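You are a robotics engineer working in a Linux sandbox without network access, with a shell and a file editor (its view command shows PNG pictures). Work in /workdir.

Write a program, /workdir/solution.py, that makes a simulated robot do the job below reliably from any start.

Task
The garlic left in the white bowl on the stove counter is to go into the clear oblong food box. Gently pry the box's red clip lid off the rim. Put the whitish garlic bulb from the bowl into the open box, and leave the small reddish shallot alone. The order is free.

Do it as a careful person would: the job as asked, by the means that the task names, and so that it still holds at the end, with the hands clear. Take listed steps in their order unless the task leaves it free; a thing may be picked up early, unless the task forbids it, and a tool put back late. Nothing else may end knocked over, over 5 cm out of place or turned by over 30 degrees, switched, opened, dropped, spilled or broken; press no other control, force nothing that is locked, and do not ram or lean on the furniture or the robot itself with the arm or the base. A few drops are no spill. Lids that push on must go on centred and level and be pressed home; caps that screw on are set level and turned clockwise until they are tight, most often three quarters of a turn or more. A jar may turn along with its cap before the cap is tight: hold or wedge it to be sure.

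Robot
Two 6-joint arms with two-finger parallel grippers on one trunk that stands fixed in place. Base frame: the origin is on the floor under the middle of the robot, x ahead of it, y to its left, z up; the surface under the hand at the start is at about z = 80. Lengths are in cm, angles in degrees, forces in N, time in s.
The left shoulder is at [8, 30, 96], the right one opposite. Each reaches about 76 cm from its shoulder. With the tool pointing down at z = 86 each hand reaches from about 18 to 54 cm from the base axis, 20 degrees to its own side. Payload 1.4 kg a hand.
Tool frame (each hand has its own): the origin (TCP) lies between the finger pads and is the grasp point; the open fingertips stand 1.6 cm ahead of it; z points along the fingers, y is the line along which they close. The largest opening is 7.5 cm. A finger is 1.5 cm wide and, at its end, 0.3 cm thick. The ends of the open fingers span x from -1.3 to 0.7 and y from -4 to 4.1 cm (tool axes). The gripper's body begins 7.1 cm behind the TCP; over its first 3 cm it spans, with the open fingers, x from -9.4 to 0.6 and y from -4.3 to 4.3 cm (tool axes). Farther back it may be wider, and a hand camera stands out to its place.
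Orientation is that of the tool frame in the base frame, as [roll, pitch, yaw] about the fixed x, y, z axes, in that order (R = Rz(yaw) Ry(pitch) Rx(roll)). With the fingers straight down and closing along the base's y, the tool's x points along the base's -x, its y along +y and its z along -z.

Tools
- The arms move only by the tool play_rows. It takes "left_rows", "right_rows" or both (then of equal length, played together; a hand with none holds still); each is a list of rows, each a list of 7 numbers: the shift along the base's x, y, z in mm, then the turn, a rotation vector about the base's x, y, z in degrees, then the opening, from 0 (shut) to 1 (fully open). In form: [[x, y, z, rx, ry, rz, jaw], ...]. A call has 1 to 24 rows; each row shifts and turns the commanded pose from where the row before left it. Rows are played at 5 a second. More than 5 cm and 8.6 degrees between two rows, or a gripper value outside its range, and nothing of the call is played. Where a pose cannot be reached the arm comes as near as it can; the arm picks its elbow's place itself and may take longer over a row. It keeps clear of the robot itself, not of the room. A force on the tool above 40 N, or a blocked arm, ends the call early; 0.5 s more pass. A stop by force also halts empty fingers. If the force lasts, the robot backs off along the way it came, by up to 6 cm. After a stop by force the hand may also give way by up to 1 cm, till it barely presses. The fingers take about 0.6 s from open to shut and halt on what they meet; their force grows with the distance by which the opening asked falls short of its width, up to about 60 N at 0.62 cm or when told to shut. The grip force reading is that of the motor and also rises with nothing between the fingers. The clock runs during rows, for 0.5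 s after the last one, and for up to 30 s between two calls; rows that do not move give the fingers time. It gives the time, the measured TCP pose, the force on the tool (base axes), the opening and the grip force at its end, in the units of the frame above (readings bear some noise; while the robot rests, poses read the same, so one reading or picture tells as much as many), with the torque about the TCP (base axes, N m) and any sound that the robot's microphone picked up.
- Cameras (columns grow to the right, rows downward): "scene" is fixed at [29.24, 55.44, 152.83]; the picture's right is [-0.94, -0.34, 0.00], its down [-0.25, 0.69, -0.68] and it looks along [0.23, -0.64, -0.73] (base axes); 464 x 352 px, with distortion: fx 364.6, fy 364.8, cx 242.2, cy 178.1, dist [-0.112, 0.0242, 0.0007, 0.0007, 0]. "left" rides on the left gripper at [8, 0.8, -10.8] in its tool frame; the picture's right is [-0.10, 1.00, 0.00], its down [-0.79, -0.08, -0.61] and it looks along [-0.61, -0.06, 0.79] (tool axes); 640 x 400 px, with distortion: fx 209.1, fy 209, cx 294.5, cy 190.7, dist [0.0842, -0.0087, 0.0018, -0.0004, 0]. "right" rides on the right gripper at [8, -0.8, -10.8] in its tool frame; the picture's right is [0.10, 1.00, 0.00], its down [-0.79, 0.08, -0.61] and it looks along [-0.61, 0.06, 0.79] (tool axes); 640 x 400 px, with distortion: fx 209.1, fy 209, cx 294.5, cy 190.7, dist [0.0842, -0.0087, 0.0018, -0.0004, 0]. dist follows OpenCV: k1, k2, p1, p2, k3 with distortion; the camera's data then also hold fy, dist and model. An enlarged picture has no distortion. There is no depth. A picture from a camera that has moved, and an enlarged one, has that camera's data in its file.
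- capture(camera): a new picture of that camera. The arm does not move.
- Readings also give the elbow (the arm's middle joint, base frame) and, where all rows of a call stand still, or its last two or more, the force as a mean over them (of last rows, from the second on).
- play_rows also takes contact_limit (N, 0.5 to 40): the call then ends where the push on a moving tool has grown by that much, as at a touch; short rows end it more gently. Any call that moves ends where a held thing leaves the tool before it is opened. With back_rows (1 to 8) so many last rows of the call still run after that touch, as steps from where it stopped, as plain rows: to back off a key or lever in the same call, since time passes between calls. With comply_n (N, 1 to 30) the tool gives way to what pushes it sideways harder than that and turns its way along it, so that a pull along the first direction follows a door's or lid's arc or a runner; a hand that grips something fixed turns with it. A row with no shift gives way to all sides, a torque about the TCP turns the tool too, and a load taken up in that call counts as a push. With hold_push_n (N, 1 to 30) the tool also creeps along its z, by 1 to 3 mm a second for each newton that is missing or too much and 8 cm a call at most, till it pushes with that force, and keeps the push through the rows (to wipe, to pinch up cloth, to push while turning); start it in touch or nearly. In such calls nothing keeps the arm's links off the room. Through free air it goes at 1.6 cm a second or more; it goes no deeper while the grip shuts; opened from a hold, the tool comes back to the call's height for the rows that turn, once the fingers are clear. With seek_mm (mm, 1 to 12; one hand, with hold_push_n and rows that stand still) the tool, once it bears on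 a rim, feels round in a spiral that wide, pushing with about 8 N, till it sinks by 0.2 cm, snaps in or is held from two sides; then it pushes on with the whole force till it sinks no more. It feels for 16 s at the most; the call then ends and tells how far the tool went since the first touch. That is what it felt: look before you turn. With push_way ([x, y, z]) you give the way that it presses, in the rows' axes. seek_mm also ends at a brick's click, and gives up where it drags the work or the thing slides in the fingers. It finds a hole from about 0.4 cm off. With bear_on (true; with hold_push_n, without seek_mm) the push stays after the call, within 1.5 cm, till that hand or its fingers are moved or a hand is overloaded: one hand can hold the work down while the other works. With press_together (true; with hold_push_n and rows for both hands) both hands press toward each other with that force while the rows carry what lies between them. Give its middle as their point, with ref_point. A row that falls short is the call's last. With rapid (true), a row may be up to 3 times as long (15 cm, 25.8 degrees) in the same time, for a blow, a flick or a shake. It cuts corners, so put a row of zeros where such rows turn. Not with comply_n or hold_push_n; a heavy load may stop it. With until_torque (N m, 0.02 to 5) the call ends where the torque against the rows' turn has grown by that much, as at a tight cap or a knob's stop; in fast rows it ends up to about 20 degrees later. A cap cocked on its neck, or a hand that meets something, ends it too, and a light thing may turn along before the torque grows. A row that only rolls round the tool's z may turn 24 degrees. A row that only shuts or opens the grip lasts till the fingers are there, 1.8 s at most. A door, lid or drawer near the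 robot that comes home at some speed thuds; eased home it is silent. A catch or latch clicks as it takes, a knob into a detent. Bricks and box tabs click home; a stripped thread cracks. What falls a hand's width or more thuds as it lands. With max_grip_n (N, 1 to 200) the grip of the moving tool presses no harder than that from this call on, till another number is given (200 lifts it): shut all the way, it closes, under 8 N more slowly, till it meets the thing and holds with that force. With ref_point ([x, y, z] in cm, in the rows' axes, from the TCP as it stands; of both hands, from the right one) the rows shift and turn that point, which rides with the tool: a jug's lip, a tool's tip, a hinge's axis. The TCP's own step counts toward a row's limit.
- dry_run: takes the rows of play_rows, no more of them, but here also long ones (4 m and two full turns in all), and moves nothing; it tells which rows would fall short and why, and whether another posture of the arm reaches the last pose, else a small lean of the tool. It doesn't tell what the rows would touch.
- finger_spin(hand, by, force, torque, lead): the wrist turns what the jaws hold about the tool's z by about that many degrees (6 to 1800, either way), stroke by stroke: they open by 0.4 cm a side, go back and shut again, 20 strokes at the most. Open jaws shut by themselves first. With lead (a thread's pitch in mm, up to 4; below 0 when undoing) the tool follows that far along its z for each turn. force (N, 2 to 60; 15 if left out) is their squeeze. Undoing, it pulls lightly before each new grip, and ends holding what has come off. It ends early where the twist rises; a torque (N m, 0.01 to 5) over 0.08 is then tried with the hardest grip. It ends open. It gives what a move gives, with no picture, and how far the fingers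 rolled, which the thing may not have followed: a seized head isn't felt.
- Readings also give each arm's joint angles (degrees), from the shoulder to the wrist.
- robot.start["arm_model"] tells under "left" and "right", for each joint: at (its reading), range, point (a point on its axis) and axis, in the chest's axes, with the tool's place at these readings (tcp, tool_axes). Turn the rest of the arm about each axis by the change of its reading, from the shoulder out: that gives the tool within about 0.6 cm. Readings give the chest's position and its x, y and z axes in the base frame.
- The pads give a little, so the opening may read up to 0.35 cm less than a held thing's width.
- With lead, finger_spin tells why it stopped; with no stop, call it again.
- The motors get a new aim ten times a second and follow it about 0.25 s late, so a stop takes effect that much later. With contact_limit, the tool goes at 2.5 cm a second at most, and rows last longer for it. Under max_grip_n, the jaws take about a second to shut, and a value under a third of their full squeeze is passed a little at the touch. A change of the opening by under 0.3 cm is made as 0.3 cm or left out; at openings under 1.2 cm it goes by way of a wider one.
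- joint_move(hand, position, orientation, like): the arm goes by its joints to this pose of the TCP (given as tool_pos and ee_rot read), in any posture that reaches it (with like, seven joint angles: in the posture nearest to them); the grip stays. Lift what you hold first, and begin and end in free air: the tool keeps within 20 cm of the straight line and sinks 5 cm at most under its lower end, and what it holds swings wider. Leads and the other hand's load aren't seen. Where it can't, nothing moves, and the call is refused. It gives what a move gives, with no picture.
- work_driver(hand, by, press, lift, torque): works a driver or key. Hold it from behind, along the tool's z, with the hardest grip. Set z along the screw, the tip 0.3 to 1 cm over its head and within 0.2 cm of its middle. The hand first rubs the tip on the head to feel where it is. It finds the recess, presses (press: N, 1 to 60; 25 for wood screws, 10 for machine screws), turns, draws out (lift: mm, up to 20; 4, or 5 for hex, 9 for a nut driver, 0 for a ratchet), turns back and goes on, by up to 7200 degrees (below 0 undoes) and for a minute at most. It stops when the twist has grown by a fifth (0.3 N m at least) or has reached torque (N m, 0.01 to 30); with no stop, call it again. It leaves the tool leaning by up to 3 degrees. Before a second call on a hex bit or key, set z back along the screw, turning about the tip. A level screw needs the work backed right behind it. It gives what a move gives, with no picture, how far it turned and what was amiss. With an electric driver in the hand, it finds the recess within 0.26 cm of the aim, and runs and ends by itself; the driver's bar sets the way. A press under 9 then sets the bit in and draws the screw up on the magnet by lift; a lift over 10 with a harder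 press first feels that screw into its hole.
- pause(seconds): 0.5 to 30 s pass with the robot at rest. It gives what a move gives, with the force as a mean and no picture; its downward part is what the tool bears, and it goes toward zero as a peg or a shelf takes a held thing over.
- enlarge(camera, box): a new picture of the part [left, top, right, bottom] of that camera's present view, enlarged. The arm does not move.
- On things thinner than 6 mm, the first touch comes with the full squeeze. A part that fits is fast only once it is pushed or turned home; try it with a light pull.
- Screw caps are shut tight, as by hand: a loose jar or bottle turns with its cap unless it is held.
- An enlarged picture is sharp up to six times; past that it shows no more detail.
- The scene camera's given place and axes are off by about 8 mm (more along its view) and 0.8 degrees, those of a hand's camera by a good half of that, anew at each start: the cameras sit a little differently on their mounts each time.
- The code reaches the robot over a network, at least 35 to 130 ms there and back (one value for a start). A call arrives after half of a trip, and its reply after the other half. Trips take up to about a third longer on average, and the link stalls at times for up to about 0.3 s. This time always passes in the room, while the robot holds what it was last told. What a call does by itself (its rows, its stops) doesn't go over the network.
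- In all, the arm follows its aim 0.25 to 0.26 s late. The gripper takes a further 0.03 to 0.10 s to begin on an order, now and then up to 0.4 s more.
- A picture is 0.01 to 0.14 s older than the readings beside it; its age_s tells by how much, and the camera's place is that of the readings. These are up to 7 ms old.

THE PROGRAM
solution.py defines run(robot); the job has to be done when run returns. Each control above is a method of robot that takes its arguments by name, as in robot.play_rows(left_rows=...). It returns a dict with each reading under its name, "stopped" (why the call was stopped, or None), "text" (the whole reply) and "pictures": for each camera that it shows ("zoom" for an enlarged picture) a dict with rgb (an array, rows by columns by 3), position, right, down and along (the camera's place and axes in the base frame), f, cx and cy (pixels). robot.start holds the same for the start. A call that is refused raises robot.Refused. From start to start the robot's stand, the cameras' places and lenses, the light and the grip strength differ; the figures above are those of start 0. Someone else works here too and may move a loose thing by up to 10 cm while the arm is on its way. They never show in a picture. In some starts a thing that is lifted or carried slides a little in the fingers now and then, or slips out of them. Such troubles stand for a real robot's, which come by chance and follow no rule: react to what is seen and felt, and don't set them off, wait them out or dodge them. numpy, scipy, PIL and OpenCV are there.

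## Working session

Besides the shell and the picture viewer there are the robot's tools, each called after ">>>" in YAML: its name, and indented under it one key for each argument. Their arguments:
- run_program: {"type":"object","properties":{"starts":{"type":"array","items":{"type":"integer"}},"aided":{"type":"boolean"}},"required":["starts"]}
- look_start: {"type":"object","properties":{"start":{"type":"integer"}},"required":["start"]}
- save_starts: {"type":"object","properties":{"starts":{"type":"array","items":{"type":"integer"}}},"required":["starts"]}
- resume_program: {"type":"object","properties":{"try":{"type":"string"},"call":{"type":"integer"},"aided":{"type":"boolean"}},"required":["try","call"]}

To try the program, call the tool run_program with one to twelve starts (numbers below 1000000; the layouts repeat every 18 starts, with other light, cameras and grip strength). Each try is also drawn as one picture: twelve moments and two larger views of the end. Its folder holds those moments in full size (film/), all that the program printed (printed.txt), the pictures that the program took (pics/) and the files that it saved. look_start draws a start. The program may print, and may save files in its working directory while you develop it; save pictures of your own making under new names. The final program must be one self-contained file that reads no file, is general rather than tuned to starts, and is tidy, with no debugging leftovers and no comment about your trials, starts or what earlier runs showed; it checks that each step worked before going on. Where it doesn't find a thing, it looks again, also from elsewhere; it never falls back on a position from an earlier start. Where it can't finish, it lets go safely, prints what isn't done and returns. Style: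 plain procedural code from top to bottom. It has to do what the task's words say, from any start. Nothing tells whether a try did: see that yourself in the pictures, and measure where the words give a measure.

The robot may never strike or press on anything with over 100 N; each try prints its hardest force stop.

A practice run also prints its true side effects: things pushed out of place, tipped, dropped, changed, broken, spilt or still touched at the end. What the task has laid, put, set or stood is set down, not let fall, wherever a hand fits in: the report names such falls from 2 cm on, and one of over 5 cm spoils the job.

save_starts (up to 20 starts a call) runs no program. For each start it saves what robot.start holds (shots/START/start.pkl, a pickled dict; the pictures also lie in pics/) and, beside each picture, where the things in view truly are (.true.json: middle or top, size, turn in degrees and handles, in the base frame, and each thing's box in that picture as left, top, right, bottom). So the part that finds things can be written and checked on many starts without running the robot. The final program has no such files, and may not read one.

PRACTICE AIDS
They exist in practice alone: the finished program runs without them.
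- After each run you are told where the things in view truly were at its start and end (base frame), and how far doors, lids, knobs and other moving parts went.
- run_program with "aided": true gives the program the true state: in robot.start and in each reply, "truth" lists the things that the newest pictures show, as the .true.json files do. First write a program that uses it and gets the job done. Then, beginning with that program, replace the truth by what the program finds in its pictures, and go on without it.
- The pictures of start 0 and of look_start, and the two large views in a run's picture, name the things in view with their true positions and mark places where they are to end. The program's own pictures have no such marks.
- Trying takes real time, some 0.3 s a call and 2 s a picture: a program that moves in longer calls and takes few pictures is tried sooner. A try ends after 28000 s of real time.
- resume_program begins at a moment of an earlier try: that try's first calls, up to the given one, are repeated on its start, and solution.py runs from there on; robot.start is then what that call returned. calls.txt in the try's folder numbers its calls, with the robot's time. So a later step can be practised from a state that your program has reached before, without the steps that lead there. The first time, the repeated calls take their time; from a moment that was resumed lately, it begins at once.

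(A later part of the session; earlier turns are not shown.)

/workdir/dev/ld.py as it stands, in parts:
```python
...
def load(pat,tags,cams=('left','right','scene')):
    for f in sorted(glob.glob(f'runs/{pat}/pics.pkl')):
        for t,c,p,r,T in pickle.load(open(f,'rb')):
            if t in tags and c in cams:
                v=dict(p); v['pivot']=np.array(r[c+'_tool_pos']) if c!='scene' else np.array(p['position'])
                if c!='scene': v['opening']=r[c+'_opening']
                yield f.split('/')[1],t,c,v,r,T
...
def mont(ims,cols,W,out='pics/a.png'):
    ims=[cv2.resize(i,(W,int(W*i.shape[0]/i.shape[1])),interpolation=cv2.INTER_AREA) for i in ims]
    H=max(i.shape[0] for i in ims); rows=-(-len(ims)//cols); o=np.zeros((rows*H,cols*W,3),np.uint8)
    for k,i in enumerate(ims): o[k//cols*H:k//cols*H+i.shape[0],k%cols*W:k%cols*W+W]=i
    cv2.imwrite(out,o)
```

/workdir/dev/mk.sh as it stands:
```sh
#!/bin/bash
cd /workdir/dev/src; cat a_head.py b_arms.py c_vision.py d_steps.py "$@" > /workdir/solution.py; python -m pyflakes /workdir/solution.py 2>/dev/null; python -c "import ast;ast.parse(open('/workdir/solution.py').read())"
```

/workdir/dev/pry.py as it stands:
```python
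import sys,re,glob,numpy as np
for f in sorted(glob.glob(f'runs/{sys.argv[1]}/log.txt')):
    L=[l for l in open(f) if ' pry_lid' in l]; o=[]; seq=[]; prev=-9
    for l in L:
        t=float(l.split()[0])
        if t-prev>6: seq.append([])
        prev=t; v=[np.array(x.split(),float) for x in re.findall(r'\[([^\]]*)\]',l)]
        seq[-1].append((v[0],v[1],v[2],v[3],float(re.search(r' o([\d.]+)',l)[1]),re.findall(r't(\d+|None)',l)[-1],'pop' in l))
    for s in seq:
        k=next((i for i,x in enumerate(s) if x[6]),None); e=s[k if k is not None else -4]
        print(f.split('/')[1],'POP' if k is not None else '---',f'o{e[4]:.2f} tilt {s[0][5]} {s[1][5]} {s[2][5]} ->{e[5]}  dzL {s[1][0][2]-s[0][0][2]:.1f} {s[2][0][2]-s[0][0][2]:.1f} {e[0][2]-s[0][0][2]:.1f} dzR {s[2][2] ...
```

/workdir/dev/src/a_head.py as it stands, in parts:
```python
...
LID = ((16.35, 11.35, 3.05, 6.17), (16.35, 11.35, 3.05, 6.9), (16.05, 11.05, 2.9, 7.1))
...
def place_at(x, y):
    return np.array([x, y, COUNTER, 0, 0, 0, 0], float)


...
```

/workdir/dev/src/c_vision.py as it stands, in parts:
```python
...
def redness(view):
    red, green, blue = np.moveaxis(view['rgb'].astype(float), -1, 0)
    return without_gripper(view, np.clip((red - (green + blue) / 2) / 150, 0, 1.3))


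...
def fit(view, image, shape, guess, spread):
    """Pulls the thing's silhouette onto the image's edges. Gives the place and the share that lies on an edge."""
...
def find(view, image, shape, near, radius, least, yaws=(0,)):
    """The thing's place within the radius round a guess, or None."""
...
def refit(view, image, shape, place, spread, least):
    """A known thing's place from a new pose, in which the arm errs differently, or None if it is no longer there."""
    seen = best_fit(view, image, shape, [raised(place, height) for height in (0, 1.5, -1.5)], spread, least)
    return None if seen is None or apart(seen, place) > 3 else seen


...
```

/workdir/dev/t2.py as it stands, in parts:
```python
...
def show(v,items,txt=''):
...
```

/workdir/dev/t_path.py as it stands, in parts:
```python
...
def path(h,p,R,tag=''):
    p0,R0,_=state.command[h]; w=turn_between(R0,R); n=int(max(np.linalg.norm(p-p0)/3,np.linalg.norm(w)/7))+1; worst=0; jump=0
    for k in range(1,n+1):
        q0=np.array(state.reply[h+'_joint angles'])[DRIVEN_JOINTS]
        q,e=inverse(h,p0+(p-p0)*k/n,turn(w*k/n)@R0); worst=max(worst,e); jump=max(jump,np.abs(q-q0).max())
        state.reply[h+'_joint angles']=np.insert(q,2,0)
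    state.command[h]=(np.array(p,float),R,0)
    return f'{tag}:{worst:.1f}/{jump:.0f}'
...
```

>>> run_program:
  starts: [26,27,28,29,30,31,32,33]

```text
start 26: the program ran to its end; ended at 92 s after 62 calls; force stops 0; side effects: none; picture: runs/029_start26/film.png
truly, at the start (base frame, cm): food box middle [51.5, -11.0, 83.4], turned -90.0 degrees; garlic bulb middle [68.5, 6.4, 83.5], turned -90.0 degrees; shallot middle [47.5, 25.0, 81.7], turned -90.0 degrees; food box lid middle [51.5, -11.0, 86.6], turned -90.0 degrees; tomato sauce bottle middle [63.0, 31.2, 91.8], turned -90.0 degrees; sugar jar middle [68.0, 20.5, 90.7], turned -90.0 degrees; annatto oil bottle middle [71.0, -33.5, 91.8], turned -90.0 degrees; sugar jar lid middle [68.0, 20.5, 100.5], turned -90.0 degrees; stock powder jar middle [74.0, 35.8, 91.2], turned -90.0 degrees; pan lid middle [71.5, -13.6, 85.6], turned -90.0 degrees; brown plate middle [71.5, -13.6, 81.7], turned -90.0 degrees; stock powder jar lid middle [74.0, 35.8, 101.5], turned -90.0 degrees; serving bowl middle [68.5, 6.4, 83.6], turned -90.0 degrees; hob right zone button middle [65.0, 64.0, 86.0], slid to -0.0 (shut 0.0, open 0.2)
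truly, at the end (base frame, cm): food box middle [51.6, -11.1, 83.4], turned -93.0 degrees; garlic bulb middle [51.3, -12.0, 82.5], turned -85.0 degrees; shallot middle [47.5, 25.0, 81.7], turned -90.0 degrees; food box lid middle [52.6, -34.2, 80.5], turned -125.0 degrees; tomato sauce bottle middle [63.0, 31.2, 91.8], turned -90.0 degrees; sugar jar lid middle [68.0, 20.5, 100.5], turned -90.0 degrees; sugar jar middle [68.0, 20.5, 90.7], turned -90.0 degrees; annatto oil bottle middle [71.0, -33.5, 91.8], turned -90.0 degrees; stock powder jar lid middle [74.0, 35.8, 101.5], turned -90.0 degrees; stock powder jar middle [74.0, 35.8, 91.2], turned -90.0 degrees; pan lid middle [71.5, -13.6, 85.6], turned -90.0 degrees; brown plate middle [71.5, -13.6, 81.7], turned -90.0 degrees; serving bowl middle [68.5, 6.4, 83.6], turned -90.0 degrees
truly, parts that move: hob right zone button slides from 0 (shut) to 2 (open) mm: -0 at the start, -0 to -0 on the way, -0 at the end
Done: the lid is off and the garlic lies in the box.

start 27: the program ran to its end; ended at 97 s after 75 calls; force stops 0; side effects: none; picture: runs/029_start27/film.png
truly, at the start (base frame, cm): food box middle [46.5, -11.0, 83.4], turned -90.0 degrees; garlic bulb middle [63.5, 6.4, 83.5], turned -90.0 degrees; shallot middle [42.5, 25.0, 81.7], turned -90.0 degrees; tomato sauce bottle middle [58.0, 31.2, 91.8], turned -90.0 degrees; food box lid middle [46.5, -11.0, 86.6], turned -90.0 degrees; sugar jar middle [63.0, 20.5, 90.7], turned -90.0 degrees; annatto oil bottle middle [66.0, -33.5, 91.8], turned -90.0 degrees; sugar jar lid middle [63.0, 20.5, 100.5], turned -90.0 degrees; stock powder jar middle [69.0, 35.8, 91.2], turned -90.0 degrees; pan lid middle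 [66.5, -13.6, 85.6], turned -90.0 degrees; brown plate middle [66.5, -13.6, 81.7], turned -90.0 degrees; stock powder jar lid middle [69.0, 35.8, 101.5], turned -90.0 degrees; serving bowl middle [63.5, 6.4, 83.6], turned -90.0 degrees; hob right zone button middle [60.0, 64.0, 86.0], slid to -0.0 (shut 0.0, open 0.2); salt jar middle [81.0, -39.3, 89.9], turned -90.0 degrees; cooking wine bottle middle [83.0, 36.5, 92.3], turned -90.0 degrees
truly, at the end (base frame, cm): food box middle [46.1, -10.1, 83.4], turned -87.0 degrees; garlic bulb middle [46.3, -10.1, 82.5], turned -79.0 degrees; shallot middle [42.5, 25.0, 81.7], turned -90.0 degrees; food box lid middle [46.3, -30.4, 80.5], turned -113.0 degrees; tomato sauce bottle middle [58.0, 31.2, 91.8], turned -90.0 degrees; sugar jar lid middle [63.0, 20.5, 100.5], turned -90.0 degrees; sugar jar middle [63.0, 20.5, 90.7], turned -90.0 degrees; annatto oil bottle middle [66.0, -33.5, 91.8], turned -90.0 degrees; stock powder jar lid middle [69.0, 35.8, 101.5], turned -90.0 degrees; stock powder jar middle [69.0, 35.8, 91.2], turned -90.0 degrees; pan lid middle [66.5, -13.6, 85.6], turned -90.0 degrees; brown plate middle [66.5, -13.6, 81.7], turned -90.0 degrees; serving bowl middle [63.5, 6.4, 83.6], turned -90.0 degrees
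truly, parts that move: hob right zone button slides from 0 (shut) to 2 (open) mm: -0 at the start, -0 to -0 on the way, -0 at the end
Done: the lid is off and the garlic lies in the box.

start 28: the program ran to its end; ended at 90 s after 66 calls; force stops 0; side effects: none; picture: runs/029_start28/film.png
truly, at the start (base frame, cm): food box middle [51.5, -11.0, 83.4], turned -90.0 degrees; garlic bulb middle [68.5, 6.4, 83.5], turned -90.0 degrees; shallot middle [47.5, 25.0, 81.7], turned -90.0 degrees; food box lid middle [51.5, -11.0, 86.6], turned -90.0 degrees; tomato sauce bottle middle [63.0, 31.2, 91.8], turned -90.0 degrees; sugar jar middle [68.0, 20.5, 90.7], turned -90.0 degrees; annatto oil bottle middle [71.0, -33.5, 91.8], turned -90.0 degrees; sugar jar lid middle [68.0, 20.5, 100.5], turned -90.0 degrees; stock powder jar middle [74.0, 35.8, 91.2], turned -90.0 degrees; pan lid middle [71.5, -13.6, 85.6], turned -90.0 degrees; brown plate middle [71.5, -13.6, 81.7], turned -90.0 degrees; stock powder jar lid middle [74.0, 35.8, 101.5], turned -90.0 degrees; serving bowl middle [68.5, 6.4, 83.6], turned -90.0 degrees; hob right zone button middle [65.0, 64.0, 86.0], slid to -0.0 (shut 0.0, open 0.2)
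truly, at the end (base frame, cm): food box middle [51.0, -10.8, 83.4], turned -86.0 degrees; garlic bulb middle [50.7, -10.9, 82.5], turned -81.0 degrees; shallot middle [47.5, 25.0, 81.7], turned -90.0 degrees; food box lid middle [52.2, -31.3, 80.5], turned -114.0 degrees; tomato sauce bottle middle [63.0, 31.2, 91.8], turned -90.0 degrees; sugar jar lid middle [68.0, 20.5, 100.5], turned -90.0 degrees; sugar jar middle [68.0, 20.5, 90.7], turned -90.0 degrees; annatto oil bottle middle [71.0, -33.5, 91.8], turned -90.0 degrees; stock powder jar lid middle [74.0, 35.8, 101.5], turned -90.0 degrees; stock powder jar middle [74.0, 35.8, 91.2], turned -90.0 degrees; pan lid middle [71.5, -13.6, 85.6], turned -90.0 degrees; brown plate middle [71.5, -13.6, 81.7], turned -90.0 degrees; serving bowl middle [68.5, 6.4, 83.6], turned -89.0 degrees
truly, parts that move: hob right zone button slides from 0 (shut) to 2 (open) mm: -0 at the start, -0 to -0 on the way, -0 at the end
Done: the lid is off and the garlic lies in the box.

start 29: the program ran to its end; ended at 88 s after 63 calls; force stops 0; side effects: none; picture: runs/029_start29/film.png
truly, at the start (base frame, cm): food box middle [46.5, -11.0, 83.4], turned -90.0 degrees; garlic bulb middle [63.5, 6.4, 83.5], turned -90.0 degrees; shallot middle [42.5, 25.0, 81.7], turned -90.0 degrees; tomato sauce bottle middle [58.0, 31.2, 91.8], turned -90.0 degrees; food box lid middle [46.5, -11.0, 86.6], turned -90.0 degrees; sugar jar middle [63.0, 20.5, 90.7], turned -90.0 degrees; annatto oil bottle middle [66.0, -33.5, 91.8], turned -90.0 degrees; sugar jar lid middle [63.0, 20.5, 100.5], turned -90.0 degrees; stock powder jar middle [69.0, 35.8, 91.2], turned -90.0 degrees; pan lid middle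 [66.5, -13.6, 85.6], turned -90.0 degrees; brown plate middle [66.5, -13.6, 81.7], turned -90.0 degrees; stock powder jar lid middle [69.0, 35.8, 101.5], turned -90.0 degrees; serving bowl middle [63.5, 6.4, 83.6], turned -90.0 degrees; hob right zone button middle [60.0, 64.0, 86.0], slid to -0.0 (shut 0.0, open 0.2); salt jar middle [81.0, -39.3, 89.9], turned -90.0 degrees; cooking wine bottle middle [83.0, 36.5, 92.3], turned -90.0 degrees
truly, at the end (base frame, cm): food box middle [46.2, -10.0, 83.4], turned -91.0 degrees; garlic bulb middle [47.1, -9.9, 82.5], turned -84.0 degrees; shallot middle [42.5, 25.0, 81.7], turned -90.0 degrees; food box lid middle [47.8, -32.9, 80.5], turned -121.0 degrees; tomato sauce bottle middle [58.0, 31.2, 91.8], turned -90.0 degrees; sugar jar lid middle [63.0, 20.5, 100.5], turned -90.0 degrees; sugar jar middle [63.0, 20.5, 90.7], turned -90.0 degrees; annatto oil bottle middle [66.0, -33.5, 91.8], turned -90.0 degrees; stock powder jar lid middle [69.0, 35.8, 101.5], turned -90.0 degrees; stock powder jar middle [69.0, 35.8, 91.2], turned -90.0 degrees; pan lid middle [66.5, -13.6, 85.6], turned -90.0 degrees; brown plate middle [66.5, -13.6, 81.7], turned -90.0 degrees; serving bowl middle [63.5, 6.4, 83.6], turned -90.0 degrees; hob right zone button middle [60.0, 64.0, 86.0], slid to -0.0 (shut 0.0, open 0.2)
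truly, parts that move: hob right zone button slides from 0 (shut) to 2 (open) mm: -0 at the start, -0 to -0 on the way, -0 at the end
Done: the lid is off and the garlic lies in the box.

start 30: the program ran to its end; ended at 83 s after 61 calls; force stops 0; side effects: none; picture: runs/029_start30/film.png
truly, at the start (base frame, cm): food box middle [51.5, -11.0, 83.4], turned -90.0 degrees; garlic bulb middle [68.5, 6.4, 83.5], turned -90.0 degrees; shallot middle [47.5, 25.0, 81.7], turned -90.0 degrees; food box lid middle [51.5, -11.0, 86.6], turned -90.0 degrees; tomato sauce bottle middle [63.0, 31.2, 91.8], turned -90.0 degrees; sugar jar middle [68.0, 20.5, 90.7], turned -90.0 degrees; annatto oil bottle middle [71.0, -33.5, 91.8], turned -90.0 degrees; sugar jar lid middle [68.0, 20.5, 100.5], turned -90.0 degrees; stock powder jar middle [74.0, 35.8, 91.2], turned -90.0 degrees; pan lid middle [71.5, -13.6, 85.6], turned -90.0 degrees; brown plate middle [71.5, -13.6, 81.7], turned -90.0 degrees; stock powder jar lid middle [74.0, 35.8, 101.5], turned -90.0 degrees; serving bowl middle [68.5, 6.4, 83.6], turned -90.0 degrees; hob right zone button middle [65.0, 64.0, 86.0], slid to -0.0 (shut 0.0, open 0.2)
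truly, at the end (base frame, cm): food box middle [52.2, -10.8, 83.4], turned -94.0 degrees; garlic bulb middle [53.0, -11.9, 82.5], turned -83.0 degrees; shallot middle [47.5, 25.0, 81.7], turned -90.0 degrees; food box lid middle [53.0, -34.7, 80.5], turned -129.0 degrees; tomato sauce bottle middle [63.0, 31.2, 91.8], turned -90.0 degrees; sugar jar lid middle [68.0, 20.5, 100.5], turned -90.0 degrees; sugar jar middle [68.0, 20.5, 90.7], turned -90.0 degrees; annatto oil bottle middle [71.0, -33.5, 91.8], turned -90.0 degrees; stock powder jar lid middle [74.0, 35.8, 101.5], turned -90.0 degrees; stock powder jar middle [74.0, 35.8, 91.2], turned -90.0 degrees; pan lid middle [71.5, -13.6, 85.6], turned -90.0 degrees; brown plate middle [71.5, -13.6, 81.7], turned -90.0 degrees; serving bowl middle [68.6, 6.4, 83.6], turned -90.0 degrees
truly, parts that move: hob right zone button slides from 0 (shut) to 2 (open) mm: -0 at the start, -0 to -0 on the way, -0 at the end
Done: the lid is off and the garlic lies in the box.

start 31: the program ran to its end; ended at 132 s after 92 calls; force stops 0; side effects: none; picture: runs/029_start31/film.png
truly, at the start (base frame, cm): food box middle [46.5, -11.0, 83.4], turned -90.0 degrees; garlic bulb middle [63.5, 6.4, 83.5], turned -90.0 degrees; shallot middle [42.5, 25.0, 81.7], turned -90.0 degrees; tomato sauce bottle middle [58.0, 31.2, 91.8], turned -90.0 degrees; food box lid middle [46.5, -11.0, 86.6], turned -90.0 degrees; sugar jar middle [63.0, 20.5, 90.7], turned -90.0 degrees; annatto oil bottle middle [66.0, -33.5, 91.8], turned -90.0 degrees; sugar jar lid middle [63.0, 20.5, 100.5], turned -90.0 degrees; stock powder jar middle [69.0, 35.8, 91.2], turned -90.0 degrees; pan lid middle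 [66.5, -13.6, 85.6], turned -90.0 degrees; brown plate middle [66.5, -13.6, 81.7], turned -90.0 degrees; stock powder jar lid middle [69.0, 35.8, 101.5], turned -90.0 degrees; serving bowl middle [63.5, 6.4, 83.6], turned -90.0 degrees; hob right zone button middle [60.0, 64.0, 86.0], slid to -0.0 (shut 0.0, open 0.2); salt jar middle [81.0, -39.3, 89.9], turned -90.0 degrees; salt jar lid middle [81.0, -39.3, 99.0], turned -90.0 degrees
truly, at the end (base frame, cm): food box middle [46.5, -4.6, 83.4], turned -93.0 degrees; garlic bulb middle [48.2, -5.1, 82.5], turned -86.0 degrees; food box lid middle [47.2, -32.0, 80.5], turned -116.0 degrees; tomato sauce bottle middle [58.0, 31.2, 91.8], turned -90.0 degrees; sugar jar lid middle [63.0, 20.5, 100.5], turned -90.0 degrees; sugar jar middle [63.0, 20.5, 90.7], turned -90.0 degrees; annatto oil bottle middle [66.0, -33.5, 91.8], turned -90.0 degrees; stock powder jar lid middle [69.0, 35.8, 101.5], turned -90.0 degrees; stock powder jar middle [69.0, 35.8, 91.2], turned -90.0 degrees; pan lid middle [66.5, -13.6, 85.6], turned -90.0 degrees; brown plate middle [66.5, -13.6, 81.7], turned -90.0 degrees; serving bowl middle [63.5, 6.4, 83.6], turned -90.0 degrees; salt jar lid middle [81.0, -39.3, 99.0], turned -90.0 degrees; salt jar middle [81.0, -39.3, 89.9], turned -90.0 degrees
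truly, parts that move: hob right zone button slides from 0 (shut) to 2 (open) mm: -0 at the start, -0 to -0 on the way, -0 at the end
Done: the lid is off and the garlic lies in the box.

start 32: the program ran to its end; ended at 135 s after 94 calls; force stops 0; side effects: none; picture: runs/029_start32/film.png
truly, at the start (base frame, cm): food box middle [51.5, -11.0, 83.4], turned -90.0 degrees; garlic bulb middle [68.5, 6.4, 83.5], turned -90.0 degrees; shallot middle [47.5, 25.0, 81.7], turned -90.0 degrees; food box lid middle [51.5, -11.0, 86.6], turned -90.0 degrees; tomato sauce bottle middle [63.0, 31.2, 91.8], turned -90.0 degrees; sugar jar middle [68.0, 20.5, 90.7], turned -90.0 degrees; annatto oil bottle middle [71.0, -33.5, 91.8], turned -90.0 degrees; sugar jar lid middle [68.0, 20.5, 100.5], turned -90.0 degrees; stock powder jar middle [74.0, 35.8, 91.2], turned -90.0 degrees; pan lid middle [71.5, -13.6, 85.6], turned -90.0 degrees; brown plate middle [71.5, -13.6, 81.7], turned -90.0 degrees; stock powder jar lid middle [74.0, 35.8, 101.5], turned -90.0 degrees; serving bowl middle [68.5, 6.4, 83.6], turned -90.0 degrees; hob right zone button middle [65.0, 64.0, 86.0], slid to -0.0 (shut 0.0, open 0.2)
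truly, at the end (base frame, cm): food box middle [50.8, -11.2, 83.4], turned -84.0 degrees; garlic bulb middle [48.1, -11.1, 82.5], turned -76.0 degrees; food box lid middle [50.9, -30.8, 80.5], turned -112.0 degrees; tomato sauce bottle middle [63.0, 31.2, 91.8], turned -90.0 degrees; sugar jar lid middle [68.0, 20.5, 100.5], turned -90.0 degrees; sugar jar middle [68.0, 20.5, 90.7], turned -90.0 degrees; annatto oil bottle middle [71.0, -33.5, 91.8], turned -90.0 degrees; stock powder jar lid middle [74.0, 35.8, 101.5], turned -90.0 degrees; stock powder jar middle [74.0, 35.8, 91.2], turned -90.0 degrees; pan lid middle [71.5, -13.6, 85.6], turned -90.0 degrees; brown plate middle [71.5, -13.6, 81.7], turned -90.0 degrees; serving bowl middle [68.1, 6.3, 83.6], turned -90.0 degrees
truly, parts that move: hob right zone button slides from 0 (shut) to 2 (open) mm: -0 at the start, -0 to -0 on the way, -0 at the end
Done: the lid is off and the garlic lies in the box.

start 33: the program ran to its end; ended at 87 s after 62 calls; force stops 0; side effects: none; picture: runs/029_start33/film.png
truly, at the start (base frame, cm): food box middle [51.5, -11.0, 83.4], turned -90.0 degrees; garlic bulb middle [68.5, 6.4, 83.5], turned -90.0 degrees; shallot middle [47.5, 25.0, 81.7], turned -90.0 degrees; food box lid middle [51.5, -11.0, 86.6], turned -90.0 degrees; tomato sauce bottle middle [63.0, 31.2, 91.8], turned -90.0 degrees; sugar jar middle [68.0, 20.5, 90.7], turned -90.0 degrees; annatto oil bottle middle [71.0, -33.5, 91.8], turned -90.0 degrees; sugar jar lid middle [68.0, 20.5, 100.5], turned -90.0 degrees; stock powder jar middle [74.0, 35.8, 91.2], turned -90.0 degrees; pan lid middle [71.5, -13.6, 85.6], turned -90.0 degrees; brown plate middle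 [71.5, -13.6, 81.7], turned -90.0 degrees; stock powder jar lid middle [74.0, 35.8, 101.5], turned -90.0 degrees; serving bowl middle [68.5, 6.4, 83.6], turned -90.0 degrees; hob right zone button middle [65.0, 64.0, 86.0], slid to -0.0 (shut 0.0, open 0.2)
truly, at the end (base frame, cm): food box middle [51.3, -10.4, 83.4], turned -89.0 degrees; garlic bulb middle [51.3, -10.8, 82.5], turned -85.0 degrees; shallot middle [47.5, 25.0, 81.7], turned -90.0 degrees; food box lid middle [52.6, -31.0, 80.5], turned -117.0 degrees; tomato sauce bottle middle [63.0, 31.2, 91.8], turned -90.0 degrees; sugar jar lid middle [68.0, 20.5, 100.5], turned -90.0 degrees; sugar jar middle [68.0, 20.5, 90.7], turned -90.0 degrees; annatto oil bottle middle [71.0, -33.5, 91.8], turned -90.0 degrees; stock powder jar lid middle [74.0, 35.8, 101.5], turned -90.0 degrees; stock powder jar middle [74.0, 35.8, 91.2], turned -90.0 degrees; pan lid middle [71.5, -13.6, 85.6], turned -90.0 degrees; brown plate middle [71.5, -13.6, 81.7], turned -90.0 degrees; serving bowl middle [68.5, 6.4, 83.6], turned -90.0 degrees
truly, parts that move: hob right zone button slides from 0 (shut) to 2 (open) mm: -0 at the start, -0 to -0 on the way, -0 at the end
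Done: the lid is off and the garlic lies in the box.
```

```bash
cd /workdir && cp solution.py dev/clean_v2.py && dev/mk.sh shim.py
```

```text
(no output)
```

>>> run_program:
  starts: [31,32]
  aided: true

```text
start 31: the program ran to its end; ended at 102 s after 72 calls; force stops 0; side effects: shallot tipped; shallot was pushed out of place; picture: runs/030_start31/film.png
truly, at the start (base frame, cm): food box middle [46.5, -11.0, 83.4], turned -90.0 degrees; garlic bulb middle [63.5, 6.4, 83.5], turned -90.0 degrees; shallot middle [42.5, 25.0, 81.7], turned -90.0 degrees; tomato sauce bottle middle [58.0, 31.2, 91.8], turned -90.0 degrees; food box lid middle [46.5, -11.0, 86.6], turned -90.0 degrees; sugar jar middle [63.0, 20.5, 90.7], turned -90.0 degrees; annatto oil bottle middle [66.0, -33.5, 91.8], turned -90.0 degrees; sugar jar lid middle [63.0, 20.5, 100.5], turned -90.0 degrees; stock powder jar middle [69.0, 35.8, 91.2], turned -90.0 degrees; pan lid middle [66.5, -13.6, 85.6], turned -90.0 degrees; brown plate middle [66.5, -13.6, 81.7], turned -90.0 degrees; stock powder jar lid middle [69.0, 35.8, 101.5], turned -90.0 degrees; serving bowl middle [63.5, 6.4, 83.6], turned -90.0 degrees; hob right zone button middle [60.0, 64.0, 86.0], slid to -0.0 (shut 0.0, open 0.2); salt jar middle [81.0, -39.3, 89.9], turned -90.0 degrees; salt jar lid middle [81.0, -39.3, 99.0], turned -90.0 degrees
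truly, at the end (base frame, cm): food box middle [46.5, -6.0, 83.4], turned -92.0 degrees; garlic bulb middle [47.6, -6.0, 82.5], turned -85.0 degrees; food box lid middle [46.9, -31.7, 80.5], turned -117.0 degrees; tomato sauce bottle middle [58.0, 31.2, 91.8], turned -90.0 degrees; sugar jar lid middle [63.0, 20.5, 100.5], turned -90.0 degrees; sugar jar middle [63.0, 20.5, 90.7], turned -90.0 degrees; annatto oil bottle middle [66.0, -33.5, 91.8], turned -90.0 degrees; stock powder jar lid middle [69.0, 35.8, 101.5], turned -90.0 degrees; stock powder jar middle [69.0, 35.8, 91.2], turned -90.0 degrees; pan lid middle [66.5, -13.6, 85.6], turned -90.0 degrees; brown plate middle [66.5, -13.6, 81.7], turned -90.0 degrees; serving bowl middle [63.5, 6.4, 83.6], turned -90.0 degrees; salt jar lid middle [81.0, -39.3, 99.0], turned -90.0 degrees; salt jar middle [81.0, -39.3, 89.9], turned -90.0 degrees
truly, parts that move: hob right zone button slides from 0 (shut) to 2 (open) mm: -0 at the start, -0 to -0 on the way, -0 at the end
39 pry_lid pop 0.38
Done: the lid is off and the garlic lies in the box.
t 102.3 looks 15

start 32: the program ran to its end; ended at 124 s after 96 calls; force stops 0; side effects: none; picture: runs/030_start32/film.png
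truly, at the start (base frame, cm): food box middle [51.5, -11.0, 83.4], turned -90.0 degrees; garlic bulb middle [68.5, 6.4, 83.5], turned -90.0 degrees; shallot middle [47.5, 25.0, 81.7], turned -90.0 degrees; food box lid middle [51.5, -11.0, 86.6], turned -90.0 degrees; tomato sauce bottle middle [63.0, 31.2, 91.8], turned -90.0 degrees; sugar jar middle [68.0, 20.5, 90.7], turned -90.0 degrees; annatto oil bottle middle [71.0, -33.5, 91.8], turned -90.0 degrees; sugar jar lid middle [68.0, 20.5, 100.5], turned -90.0 degrees; stock powder jar middle [74.0, 35.8, 91.2], turned -90.0 degrees; pan lid middle [71.5, -13.6, 85.6], turned -90.0 degrees; brown plate middle [71.5, -13.6, 81.7], turned -90.0 degrees; stock powder jar lid middle [74.0, 35.8, 101.5], turned -90.0 degrees; serving bowl middle [68.5, 6.4, 83.6], turned -90.0 degrees; hob right zone button middle [65.0, 64.0, 86.0], slid to -0.0 (shut 0.0, open 0.2)
truly, at the end (base frame, cm): food box middle [50.8, -10.9, 83.4], turned -76.0 degrees; garlic bulb middle [50.6, -10.9, 82.5], turned -74.0 degrees; food box lid middle [51.5, -31.7, 80.5], turned -113.0 degrees; tomato sauce bottle middle [63.0, 31.2, 91.8], turned -90.0 degrees; sugar jar lid middle [68.0, 20.5, 100.5], turned -90.0 degrees; sugar jar middle [68.0, 20.5, 90.7], turned -90.0 degrees; annatto oil bottle middle [71.0, -33.5, 91.8], turned -90.0 degrees; stock powder jar lid middle [74.0, 35.8, 101.5], turned -90.0 degrees; stock powder jar middle [74.0, 35.8, 91.2], turned -90.0 degrees; pan lid middle [71.5, -13.6, 85.6], turned -90.0 degrees; serving bowl middle [68.5, 6.4, 83.6], turned -89.0 degrees; brown plate middle [71.5, -13.6, 81.7], turned -90.0 degrees
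truly, parts that move: hob right zone button slides from 0 (shut) to 2 (open) mm: -0 at the start, -0 to -0 on the way, -0 at the end
41 let_go_of_lid  STOP ['right hand out of reach, approached as far as the arm can: row 5 (row 5: joint 5 at its end (1 is at t
62 pry_lid pop 0.45
Done: the lid is off and the garlic lies in the box.
t 123.6 looks 17
```

```bash
cd /workdir && python - <<'E'
import pickle
for r in('030_start31','030_start32'):
    print(r,[(t,T.get('shallot',{}).get('centre')) for t,c,v,rr,T in pickle.load(open(f'runs/{r}/pics.pkl','rb'))][:12])
E
sed -E 's/ G\[.*\]//; s/ B\[.* L/ L/' runs/030_start31/log.txt | cut -c1-165 | sed -n '7,52p' | grep -v '^look'; python dev/pry.py '030*'
```

```text
030_start31 [('0survey', [42.5, 25.0, 81.7]), ('1survey', [42.5, 25.0, 81.7]), ('2sight_lid', [42.5, 25.0, 81.7]), ('3reach_lid_end', [42.5, 25.0, 81.7]), ('4sight_lid', [42.5, 25.0, 81.7]), ('5reach_lid_end', [42.5, 25.0, 81.7]), ('6sight_lid', [42.5, 25.0, 81.7]), ('7reach_lid_end', [42.5, 25.0, 81.7]), ('8inspect_box', [43.4, 23.3, 81.4]), ('9sight_bowl', [43.4, 23.3, 81.4]), ('10sight_bowl', [43.4, 23.3, 81.4]), ('11take_from_bowl', [43.4, 23.3, 81.4])]
030_start32 [('0survey', [47.5, 25.0, 81.7]), ('1survey', [47.5, 25.0, 81.7]), ('2sight_lid', [47.5, 25.0, 81.7]), ('3reach_lid_end', [47.5, 25.0, 81.7]), ('4sight_lid', [47.5, 25.0, 81.7]), ('5reach_lid_end', [47.5, 25.0, 81.7]), ('6sight_lid', [47.5, 25.0, 81.7]), ('7reach_lid_end', [47.5, 25.0, 81.7]), ('8sight_lid', [47.5, 25.0, 81.7]), ('9reach_lid_end', [47.5, 25.0, 81.7]), ('10inspect_box', [47.5, 25.0, 81.7]), ('11sight_bowl', [47.5, 25.0, 81.7])]
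  find food box lid [ 0.6  0.1 -0.5  0.5 -1.  -7.7  0. ] [0.0, 1.0]
7.4 open_box l[42.2  2.  94.6] o0.0 F[0.  1.4 4.3] r[ 42.2 -23.9  94.3] o0.0 F[-3.8  4.6  0.4]  L[ 46.5 -11.   86.6]y-90.0t0 
8.2 sight_lid r[ 42.2 -23.9  94.3] o0.0 F[-1.   1.7  1.8]  L[ 46.5 -11.   86.6]y-90.0t0 
  find food box lid [ 2.   0.5  0.3  0.5 -3.6 -6.1  0.1] [1.0]
9.4 pinch_lid r[ 42.2 -23.9  94.2] o3.81 F[-1.2  1.8  0.4]  L[ 46.5 -11.   86.6]y-90.0t0 
10.9 reach_lid_end r[ 47.7 -22.4  87. ] o3.81 F[-4.5 -0.6  3.3]  L[ 46.5 -11.   86.6]y-90.0t0 
  fit food box lid [ 2.2  0.3 -0.3  0.5 -0.6 -3.1  0.3] d [ 0.2 -0.2 -0.6] [1.0]
12.4 reach_lid_end r[ 47.9 -19.3  86.8] o3.81 F[ 0.4 -1.2 -0.3]  L[46.7 -8.6 86.6]y-91.0t0 
16.1 pinch_lid r[ 47.8 -19.3  86.7] o0.0 F[-0.8 -1.   1.1]  L[46.7 -8.5 86.6]y-91.0t0 
17.5 let_go_of_lid r[ 47.8 -19.3  86.7] o2.19 F[-0.4 -1.2  0.7]  L[46.7 -8.5 86.6]y-91.0t0 
18.9 let_go_of_lid r[ 46.5 -22.6  86. ] o2.19 F[ 2.5  0.9 -3.3]  L[46.7 -8.5 86.6]y-91.0t0 
20.3 let_go_of_lid r[ 46.7 -22.9  93.1] o2.19 F[ 2.2 -0.5 -1.9]  L[46.7 -8.5 86.6]y-91.0t0 
21.5 open_box l[43.2  2.3 95.1] o0.0 F[-4.   0.   1.3] r[ 43.6 -23.4  94.8] o0.0 F[-2.8  4.1  0.3]  L[46.7 -8.5 86.6]y-91.0t0 
22.3 sight_lid r[ 43.6 -23.4  94.8] o0.0 F[-2.4  2.7  1.7]  L[46.7 -8.5 86.6]y-91.0t0 
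  find food box lid [ 1.9  0.5  0.   0.5 -3.4 -6.   0.1] [1.0]
23.5 pinch_lid r[ 43.5 -23.4  94.8] o3.81 F[-3.1  3.5  0.5]  L[46.7 -8.5 86.6]y-91.0t0 
25.0 reach_lid_end r[ 48.  -19.2  86.8] o3.81 F[-5.9 -1.2  4. ]  L[46.7 -8.5 86.6]y-91.0t0 
  fit food box lid [ 2.2  0.3 -0.7  0.5 -0.1 -3.1  0.4] d [ 0.4 -0.1 -0.7] [1.0]
26.6 reach_lid_end r[ 47.9 -16.4  86.5] o3.81 F[-1.1 -1.2  3.2]  L[46.7 -6.3 86.6]y-93.0t0 
29.2 pinch_lid r[ 47.9 -16.4  86.3] o0.84 F[ 0.6 -1.   0.1]  L[46.7 -6.1 87.2]y-93.0t5 
30.0 sight_lid l[43.9  4.7 94.9] o0.0 F[ 1.8 -1.  -0.7]  L[46.7 -6.1 87.2]y-93.0t5 
  find food box lid [ 1.3  0.9 -0.9 -3.4  5.3 -3.8  0.1] [1.0]
31.6 reach_lid_end l[48.   6.4 85.1] o0.0 F[-3.3  0.5  3.4]  L[46.7 -6.1 87.2]y-93.0t4 
32.4 reach_lid_end l[48.3  6.8 85.6] o0.0 F[-2.  -0.6  8.6]  L[46.7 -6.1 87.2]y-93.0t4 
  fit food box lid [ 1.1  0.8 -1.1 -3.3  4.6 -3.4  0.3] d [-0.1 -0.1 -0.2] [0.99]
34.0 reach_lid_end l[48.   4.  85.2] o0.0 F[ 0.8 -0.7  7.4]  L[46.7 -6.2 87.2]y-93.0t4 
35.2 pry_lid l[47.7  3.5 85.4] o0.0 F[ 0.6  4.  -1.1] r[ 47.7 -15.9  86.3] o0.86 F[-0.7 -3.6  1.1]  L[46.5 -5.7 87.2]y-93.0t4 
36.6 pry_lid l[47.8  3.4 89.3] o0.0 F[ 2.8  7.2 -0.1] r[ 47.7 -16.   86.3] o0.89 F[-2.8 -6.8  2.8]  L[46.5 -5.9 89.2]y-92.0t10 
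37.7 pry_lid l[47.7  3.3 89.4] o0.0 F[ 2.  12.8  1.2] r[ 47.6 -15.9  86.3] o0.89 F[ -2.1 -12.8   2. ]  L[46.5 -5.9 89.3]y-92.0t10 
38.7 pry_lid l[47.6  3.1 89.1] o0.38 F[-0.6 12.9  4.2] r[ 47.7 -15.9  86.4] o0.89 F[ -0.8 -14.2   0.7] pop L[46.6 -6.  89.3]y-93.0t10 
39.8 pry_lid l[47.8  3.3 89. ] o1.08 F[-3.5  8.2  4.9] r[ 47.8 -16.   86.2] o0.89 F[-1.9 -6.4  1.1]  L[46.6 -6.  89.2]y-93.0t11 
41.2 pry_lid l[47.6  3.4 85.6] o1.11 F[ 1.5  2.1 -2.5] r[ 47.7 -16.1  86.2] o0.86 F[ 0.4 -4.7  1.2]  L[46.6 -6.  88.4]y-93.0t5 
42.2 pry_lid l[47.8  3.7 85.3] o1.08 F[ 1.1 -0.9 -1.6] r[ 47.8 -16.2  86.2] o0.86 F[-0.2 -0.6 -0.4]  L[46.6 -6.  88.4]y-93.0t5 
43.5 leave_lid_end l[48.2  7.7 86.2] o1.08 F[-0.5 -0.1 -0.4]  L[46.6 -6.  88.4]y-93.0t5 
44.9 leave_lid_end l[43.7  8.1 93.6] o1.08 F[ 1.9 -1.  -4.1]  L[46.6 -6.  88.4]y-93.0t5 
46.3 lay_lid r[ 47.8 -16.2  89.2] o0.86 F[ 3.3 -0.4 -4.9]  L[46.6 -6.  91.3]y-93.0t5 
48.1 lay_lid r[ 47.7 -18.9  95. ] o0.86 F[ 4.5 -2.1 -3. ]  L[47.2 -8.9 94.1]y-93.0t7 
50.9 lay_lid r[ 43.7 -39.6  94.8] o0.84 F[ 1.4 -0.5  0. ]  L[ 46.3 -32.2  90.5]y-114.0t22 
54.6 lay_lid r[ 43.7 -39.9  82.6] o0.97 F[-0.9  3.   2.5]  L[ 47.  -31.8  80.9]y-116.0t3 
56.0 let_go_of_lid r[ 43.7 -39.9  82.7] o2.27 F[-1.2  0.4  1.6]  L[ 47.  -31.8  80.7]y-116.0t1 
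030_start31 POP o0.38 tilt 4 10 10 ->10  dzL 3.9 4.0 3.7 dzR 0.0 0.1 F 13
030_start32 --- o2.67 tilt 1 12 13 ->14  dzL 3.1 3.2 2.5 dzR 0.1 -0.5 F 19
030_start32 POP o0.45 tilt 2 4 4 ->6  dzL 2.0 2.0 2.2 dzR 0.3 0.2 F 18
```

View /workdir/runs/030_start31/film.png

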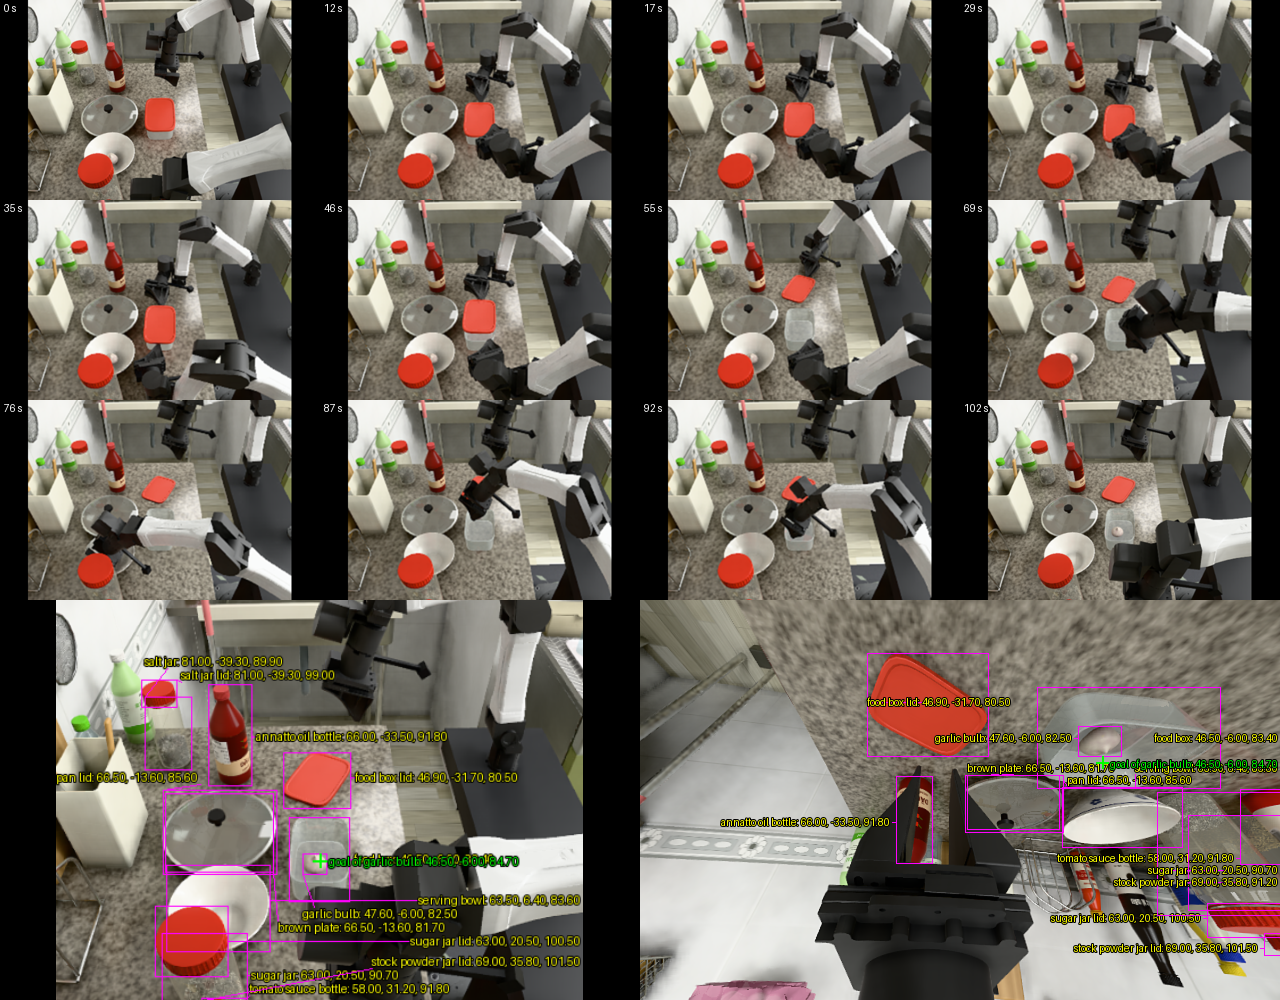

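```bash
cd /workdir && cat > dev/t9.py <<'E'
import sys; sys.path.insert(0,'dev')
from t2 import *
ims=[]
for f in sorted(glob.glob(f'runs/{sys.argv[1]}/pics.pkl')):
    P=pickle.load(open(f,'rb'))
    for i,(t,c,v,r,T) in enumerate(P[:7]):
        if not t.endswith('reach_lid_end') or c!=sys.argv[2]: continue
        g=place_at(*T['food box lid']['centre'][:2]); pv=P[i-1][2]; prev=find(pv,redness(pv),LID,g,4,.6,(-15,0,15)); im=redness(v)
        tight=refit(v,im,LID,prev,(.3,.3,.5,.3,1,1,1),.6); free,s=fit(v,im,LID,tight,(2,2,1,3,4,4,.3)); free,s=fit(v,im,LID,free,(2,2,1,3,4,4,.3))
        k=[0,1,2,3,4,5]; print(f.split('/')[1],'hover',(prev-g)[k],'tight',(tight-prev)[k],'free',(free-prev)[k],round(s,2))
        ims.append(show(v,[(LID,prev),(LID,free)],f.split('/')[1]))
mont(ims[-4:],2,760)
E
python dev/t9.py '0[23][1246789]*' right | grep -v "^02[78]" | cut -c1-150;  python dev/t9.py '030*' right
```

```text
021_start3 hover [-0.3 -0.3  1.2 -0.1  0.7  2.9] tight [-0.2  0.4 -0.  -0.   0.3  0.7] free [-0.4  1.  -0.   0.   0.4  0.7] 0.96
022_start0 hover [ 0.4 -0.5 -0.5 -0.2  0.2 -1.7] tight [ 0.2  0.4 -0.2  0.   0.2  0.6] free [ 0.4  1.1 -0.2  0.7  0.   0.8] 1.0
022_start1 hover [ 0.9 -0.1 -0.6  0.1 -1.5 -3.6] tight [0.1 0.4 0.  0.  0.5 0.4] free [0.3 1.  0.  0.9 0.5 0.6] 0.95
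022_start4 hover [ 0.8 -0.6 -0.1  0.6 -1.2 -1.2] tight [ 0.2  0.3 -0.1  0.   0.2  0.4] free [ 0.4  0.8 -0.2  0.2  0.2  0.4] 1.0
022_start5 hover [-0.7 -0.5  0.6  0.6 -3.1 -2.4] tight [-0.1  0.1 -0.6 -0.   1.9  0.1] free [-0.1  0.3 -0.6  0.2  1.9  0.1] 0.99
022_start7 hover [ 0.7 -0.1  0.1 -0.4  0.4 -0.8] tight [ 0.1  0.3 -0.   0.   0.3  0.7] free [ 0.   0.9 -0.1  0.   0.3  0.6] 0.97
022_start8 hover [-0.4  0.1 -0.2  1.   1.6  2.7] tight [ 0.2  0.5 -0.  -0.  -0.   0.7] free [ 0.4  1.4 -0.1  0.4 -0.1  0.9] 1.0
024_start18 hover [ 0.3 -0.7 -0.2  0.  -0.4 -1.8] tight [ 0.2  0.4 -0.3  0.   0.1  0.4] free [ 0.4  1.1 -0.3  0.9  0.1  0.5] 1.0
024_start19 hover [ 0.2  0.1  0.6  0.2 -0.9 -2.8] tight [0.1 0.2 0.  0.  0.4 0.5] free [0.3 0.7 0.  0.5 0.3 0.5] 1.0
024_start20 hover [ 0.8 -0.1 -0.4  0.1  0.9 -1.4] tight [ 0.1  0.4 -0.1 -0.   0.2  0.7] free [ 0.2  1.  -0.1 -0.1  0.1  0.7] 1.0
024_start21 hover [-1.7 -0.8  0.7  0.1  0.7  3.3] tight [-0.3  0.3 -0.3 -0.   0.5  0.5] free [-0.4  0.8 -0.3 -0.2  0.4  0.4] 1.0
024_start22 hover [ 1.9  0.8  0.1  0.4 -2.  -1.3] tight [ 0.2  0.3 -0.3  0.   0.9  0.4] free [ 0.3  0.8 -0.3  1.   0.9  0.5] 1.0
024_start23 hover [ 0.2 -0.2  0.4  0.3 -2.1 -2.6] tight [-0.   0.2 -0.2  0.   1.2  0.6] free [-0.   0.7 -0.2  0.4  1.2  0.6] 1.0
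026_start21 hover [-1.7 -0.8  0.7  0.3  0.6  3.2] tight [-0.3  0.2 -0.3 -0.   0.6  0.6] free [-0.5  0.6 -0.4 -0.2  0.4  0.5] 1.0
026_start22 hover [ 1.9  0.7  0.   0.4 -2.  -1.3] tight [ 0.1  0.3 -0.3  0.   0.9  0.3] free [ 0.3  0.9 -0.3  1.   0.9  0.4] 0.98
026_start24 hover [ 0.6  0.2  0.2 -0.3 -0.3 -3.6] tight [0.2 0.3 0.  0.  0.2 0.5] free [0.4 0.9 0.  1.3 0.2 0.6] 1.0
030_start31 hover [ 2.   0.5  0.2  0.5 -3.6 -6. ] tight [ 0.2 -0.2 -0.6  0.   3.   2.9] free [ 0.6 -0.4 -0.5  0.3  3.3  3.4] 1.0
030_start31 hover [ 1.9  0.5  0.   0.5 -3.4 -5.9] tight [ 0.3 -0.1 -0.7  0.   3.3  2.8] free [ 0.7  0.3 -0.7  2.3  3.3  3.3] 1.0
030_start32 hover [-0.3 -0.5  0.9  0.9 -0.5  3.1] tight [ 0.   0.3 -0.1  0.   1.4  2.6] free [ 0.1  0.9 -0.1  0.3  1.1  2.9] 1.0
```

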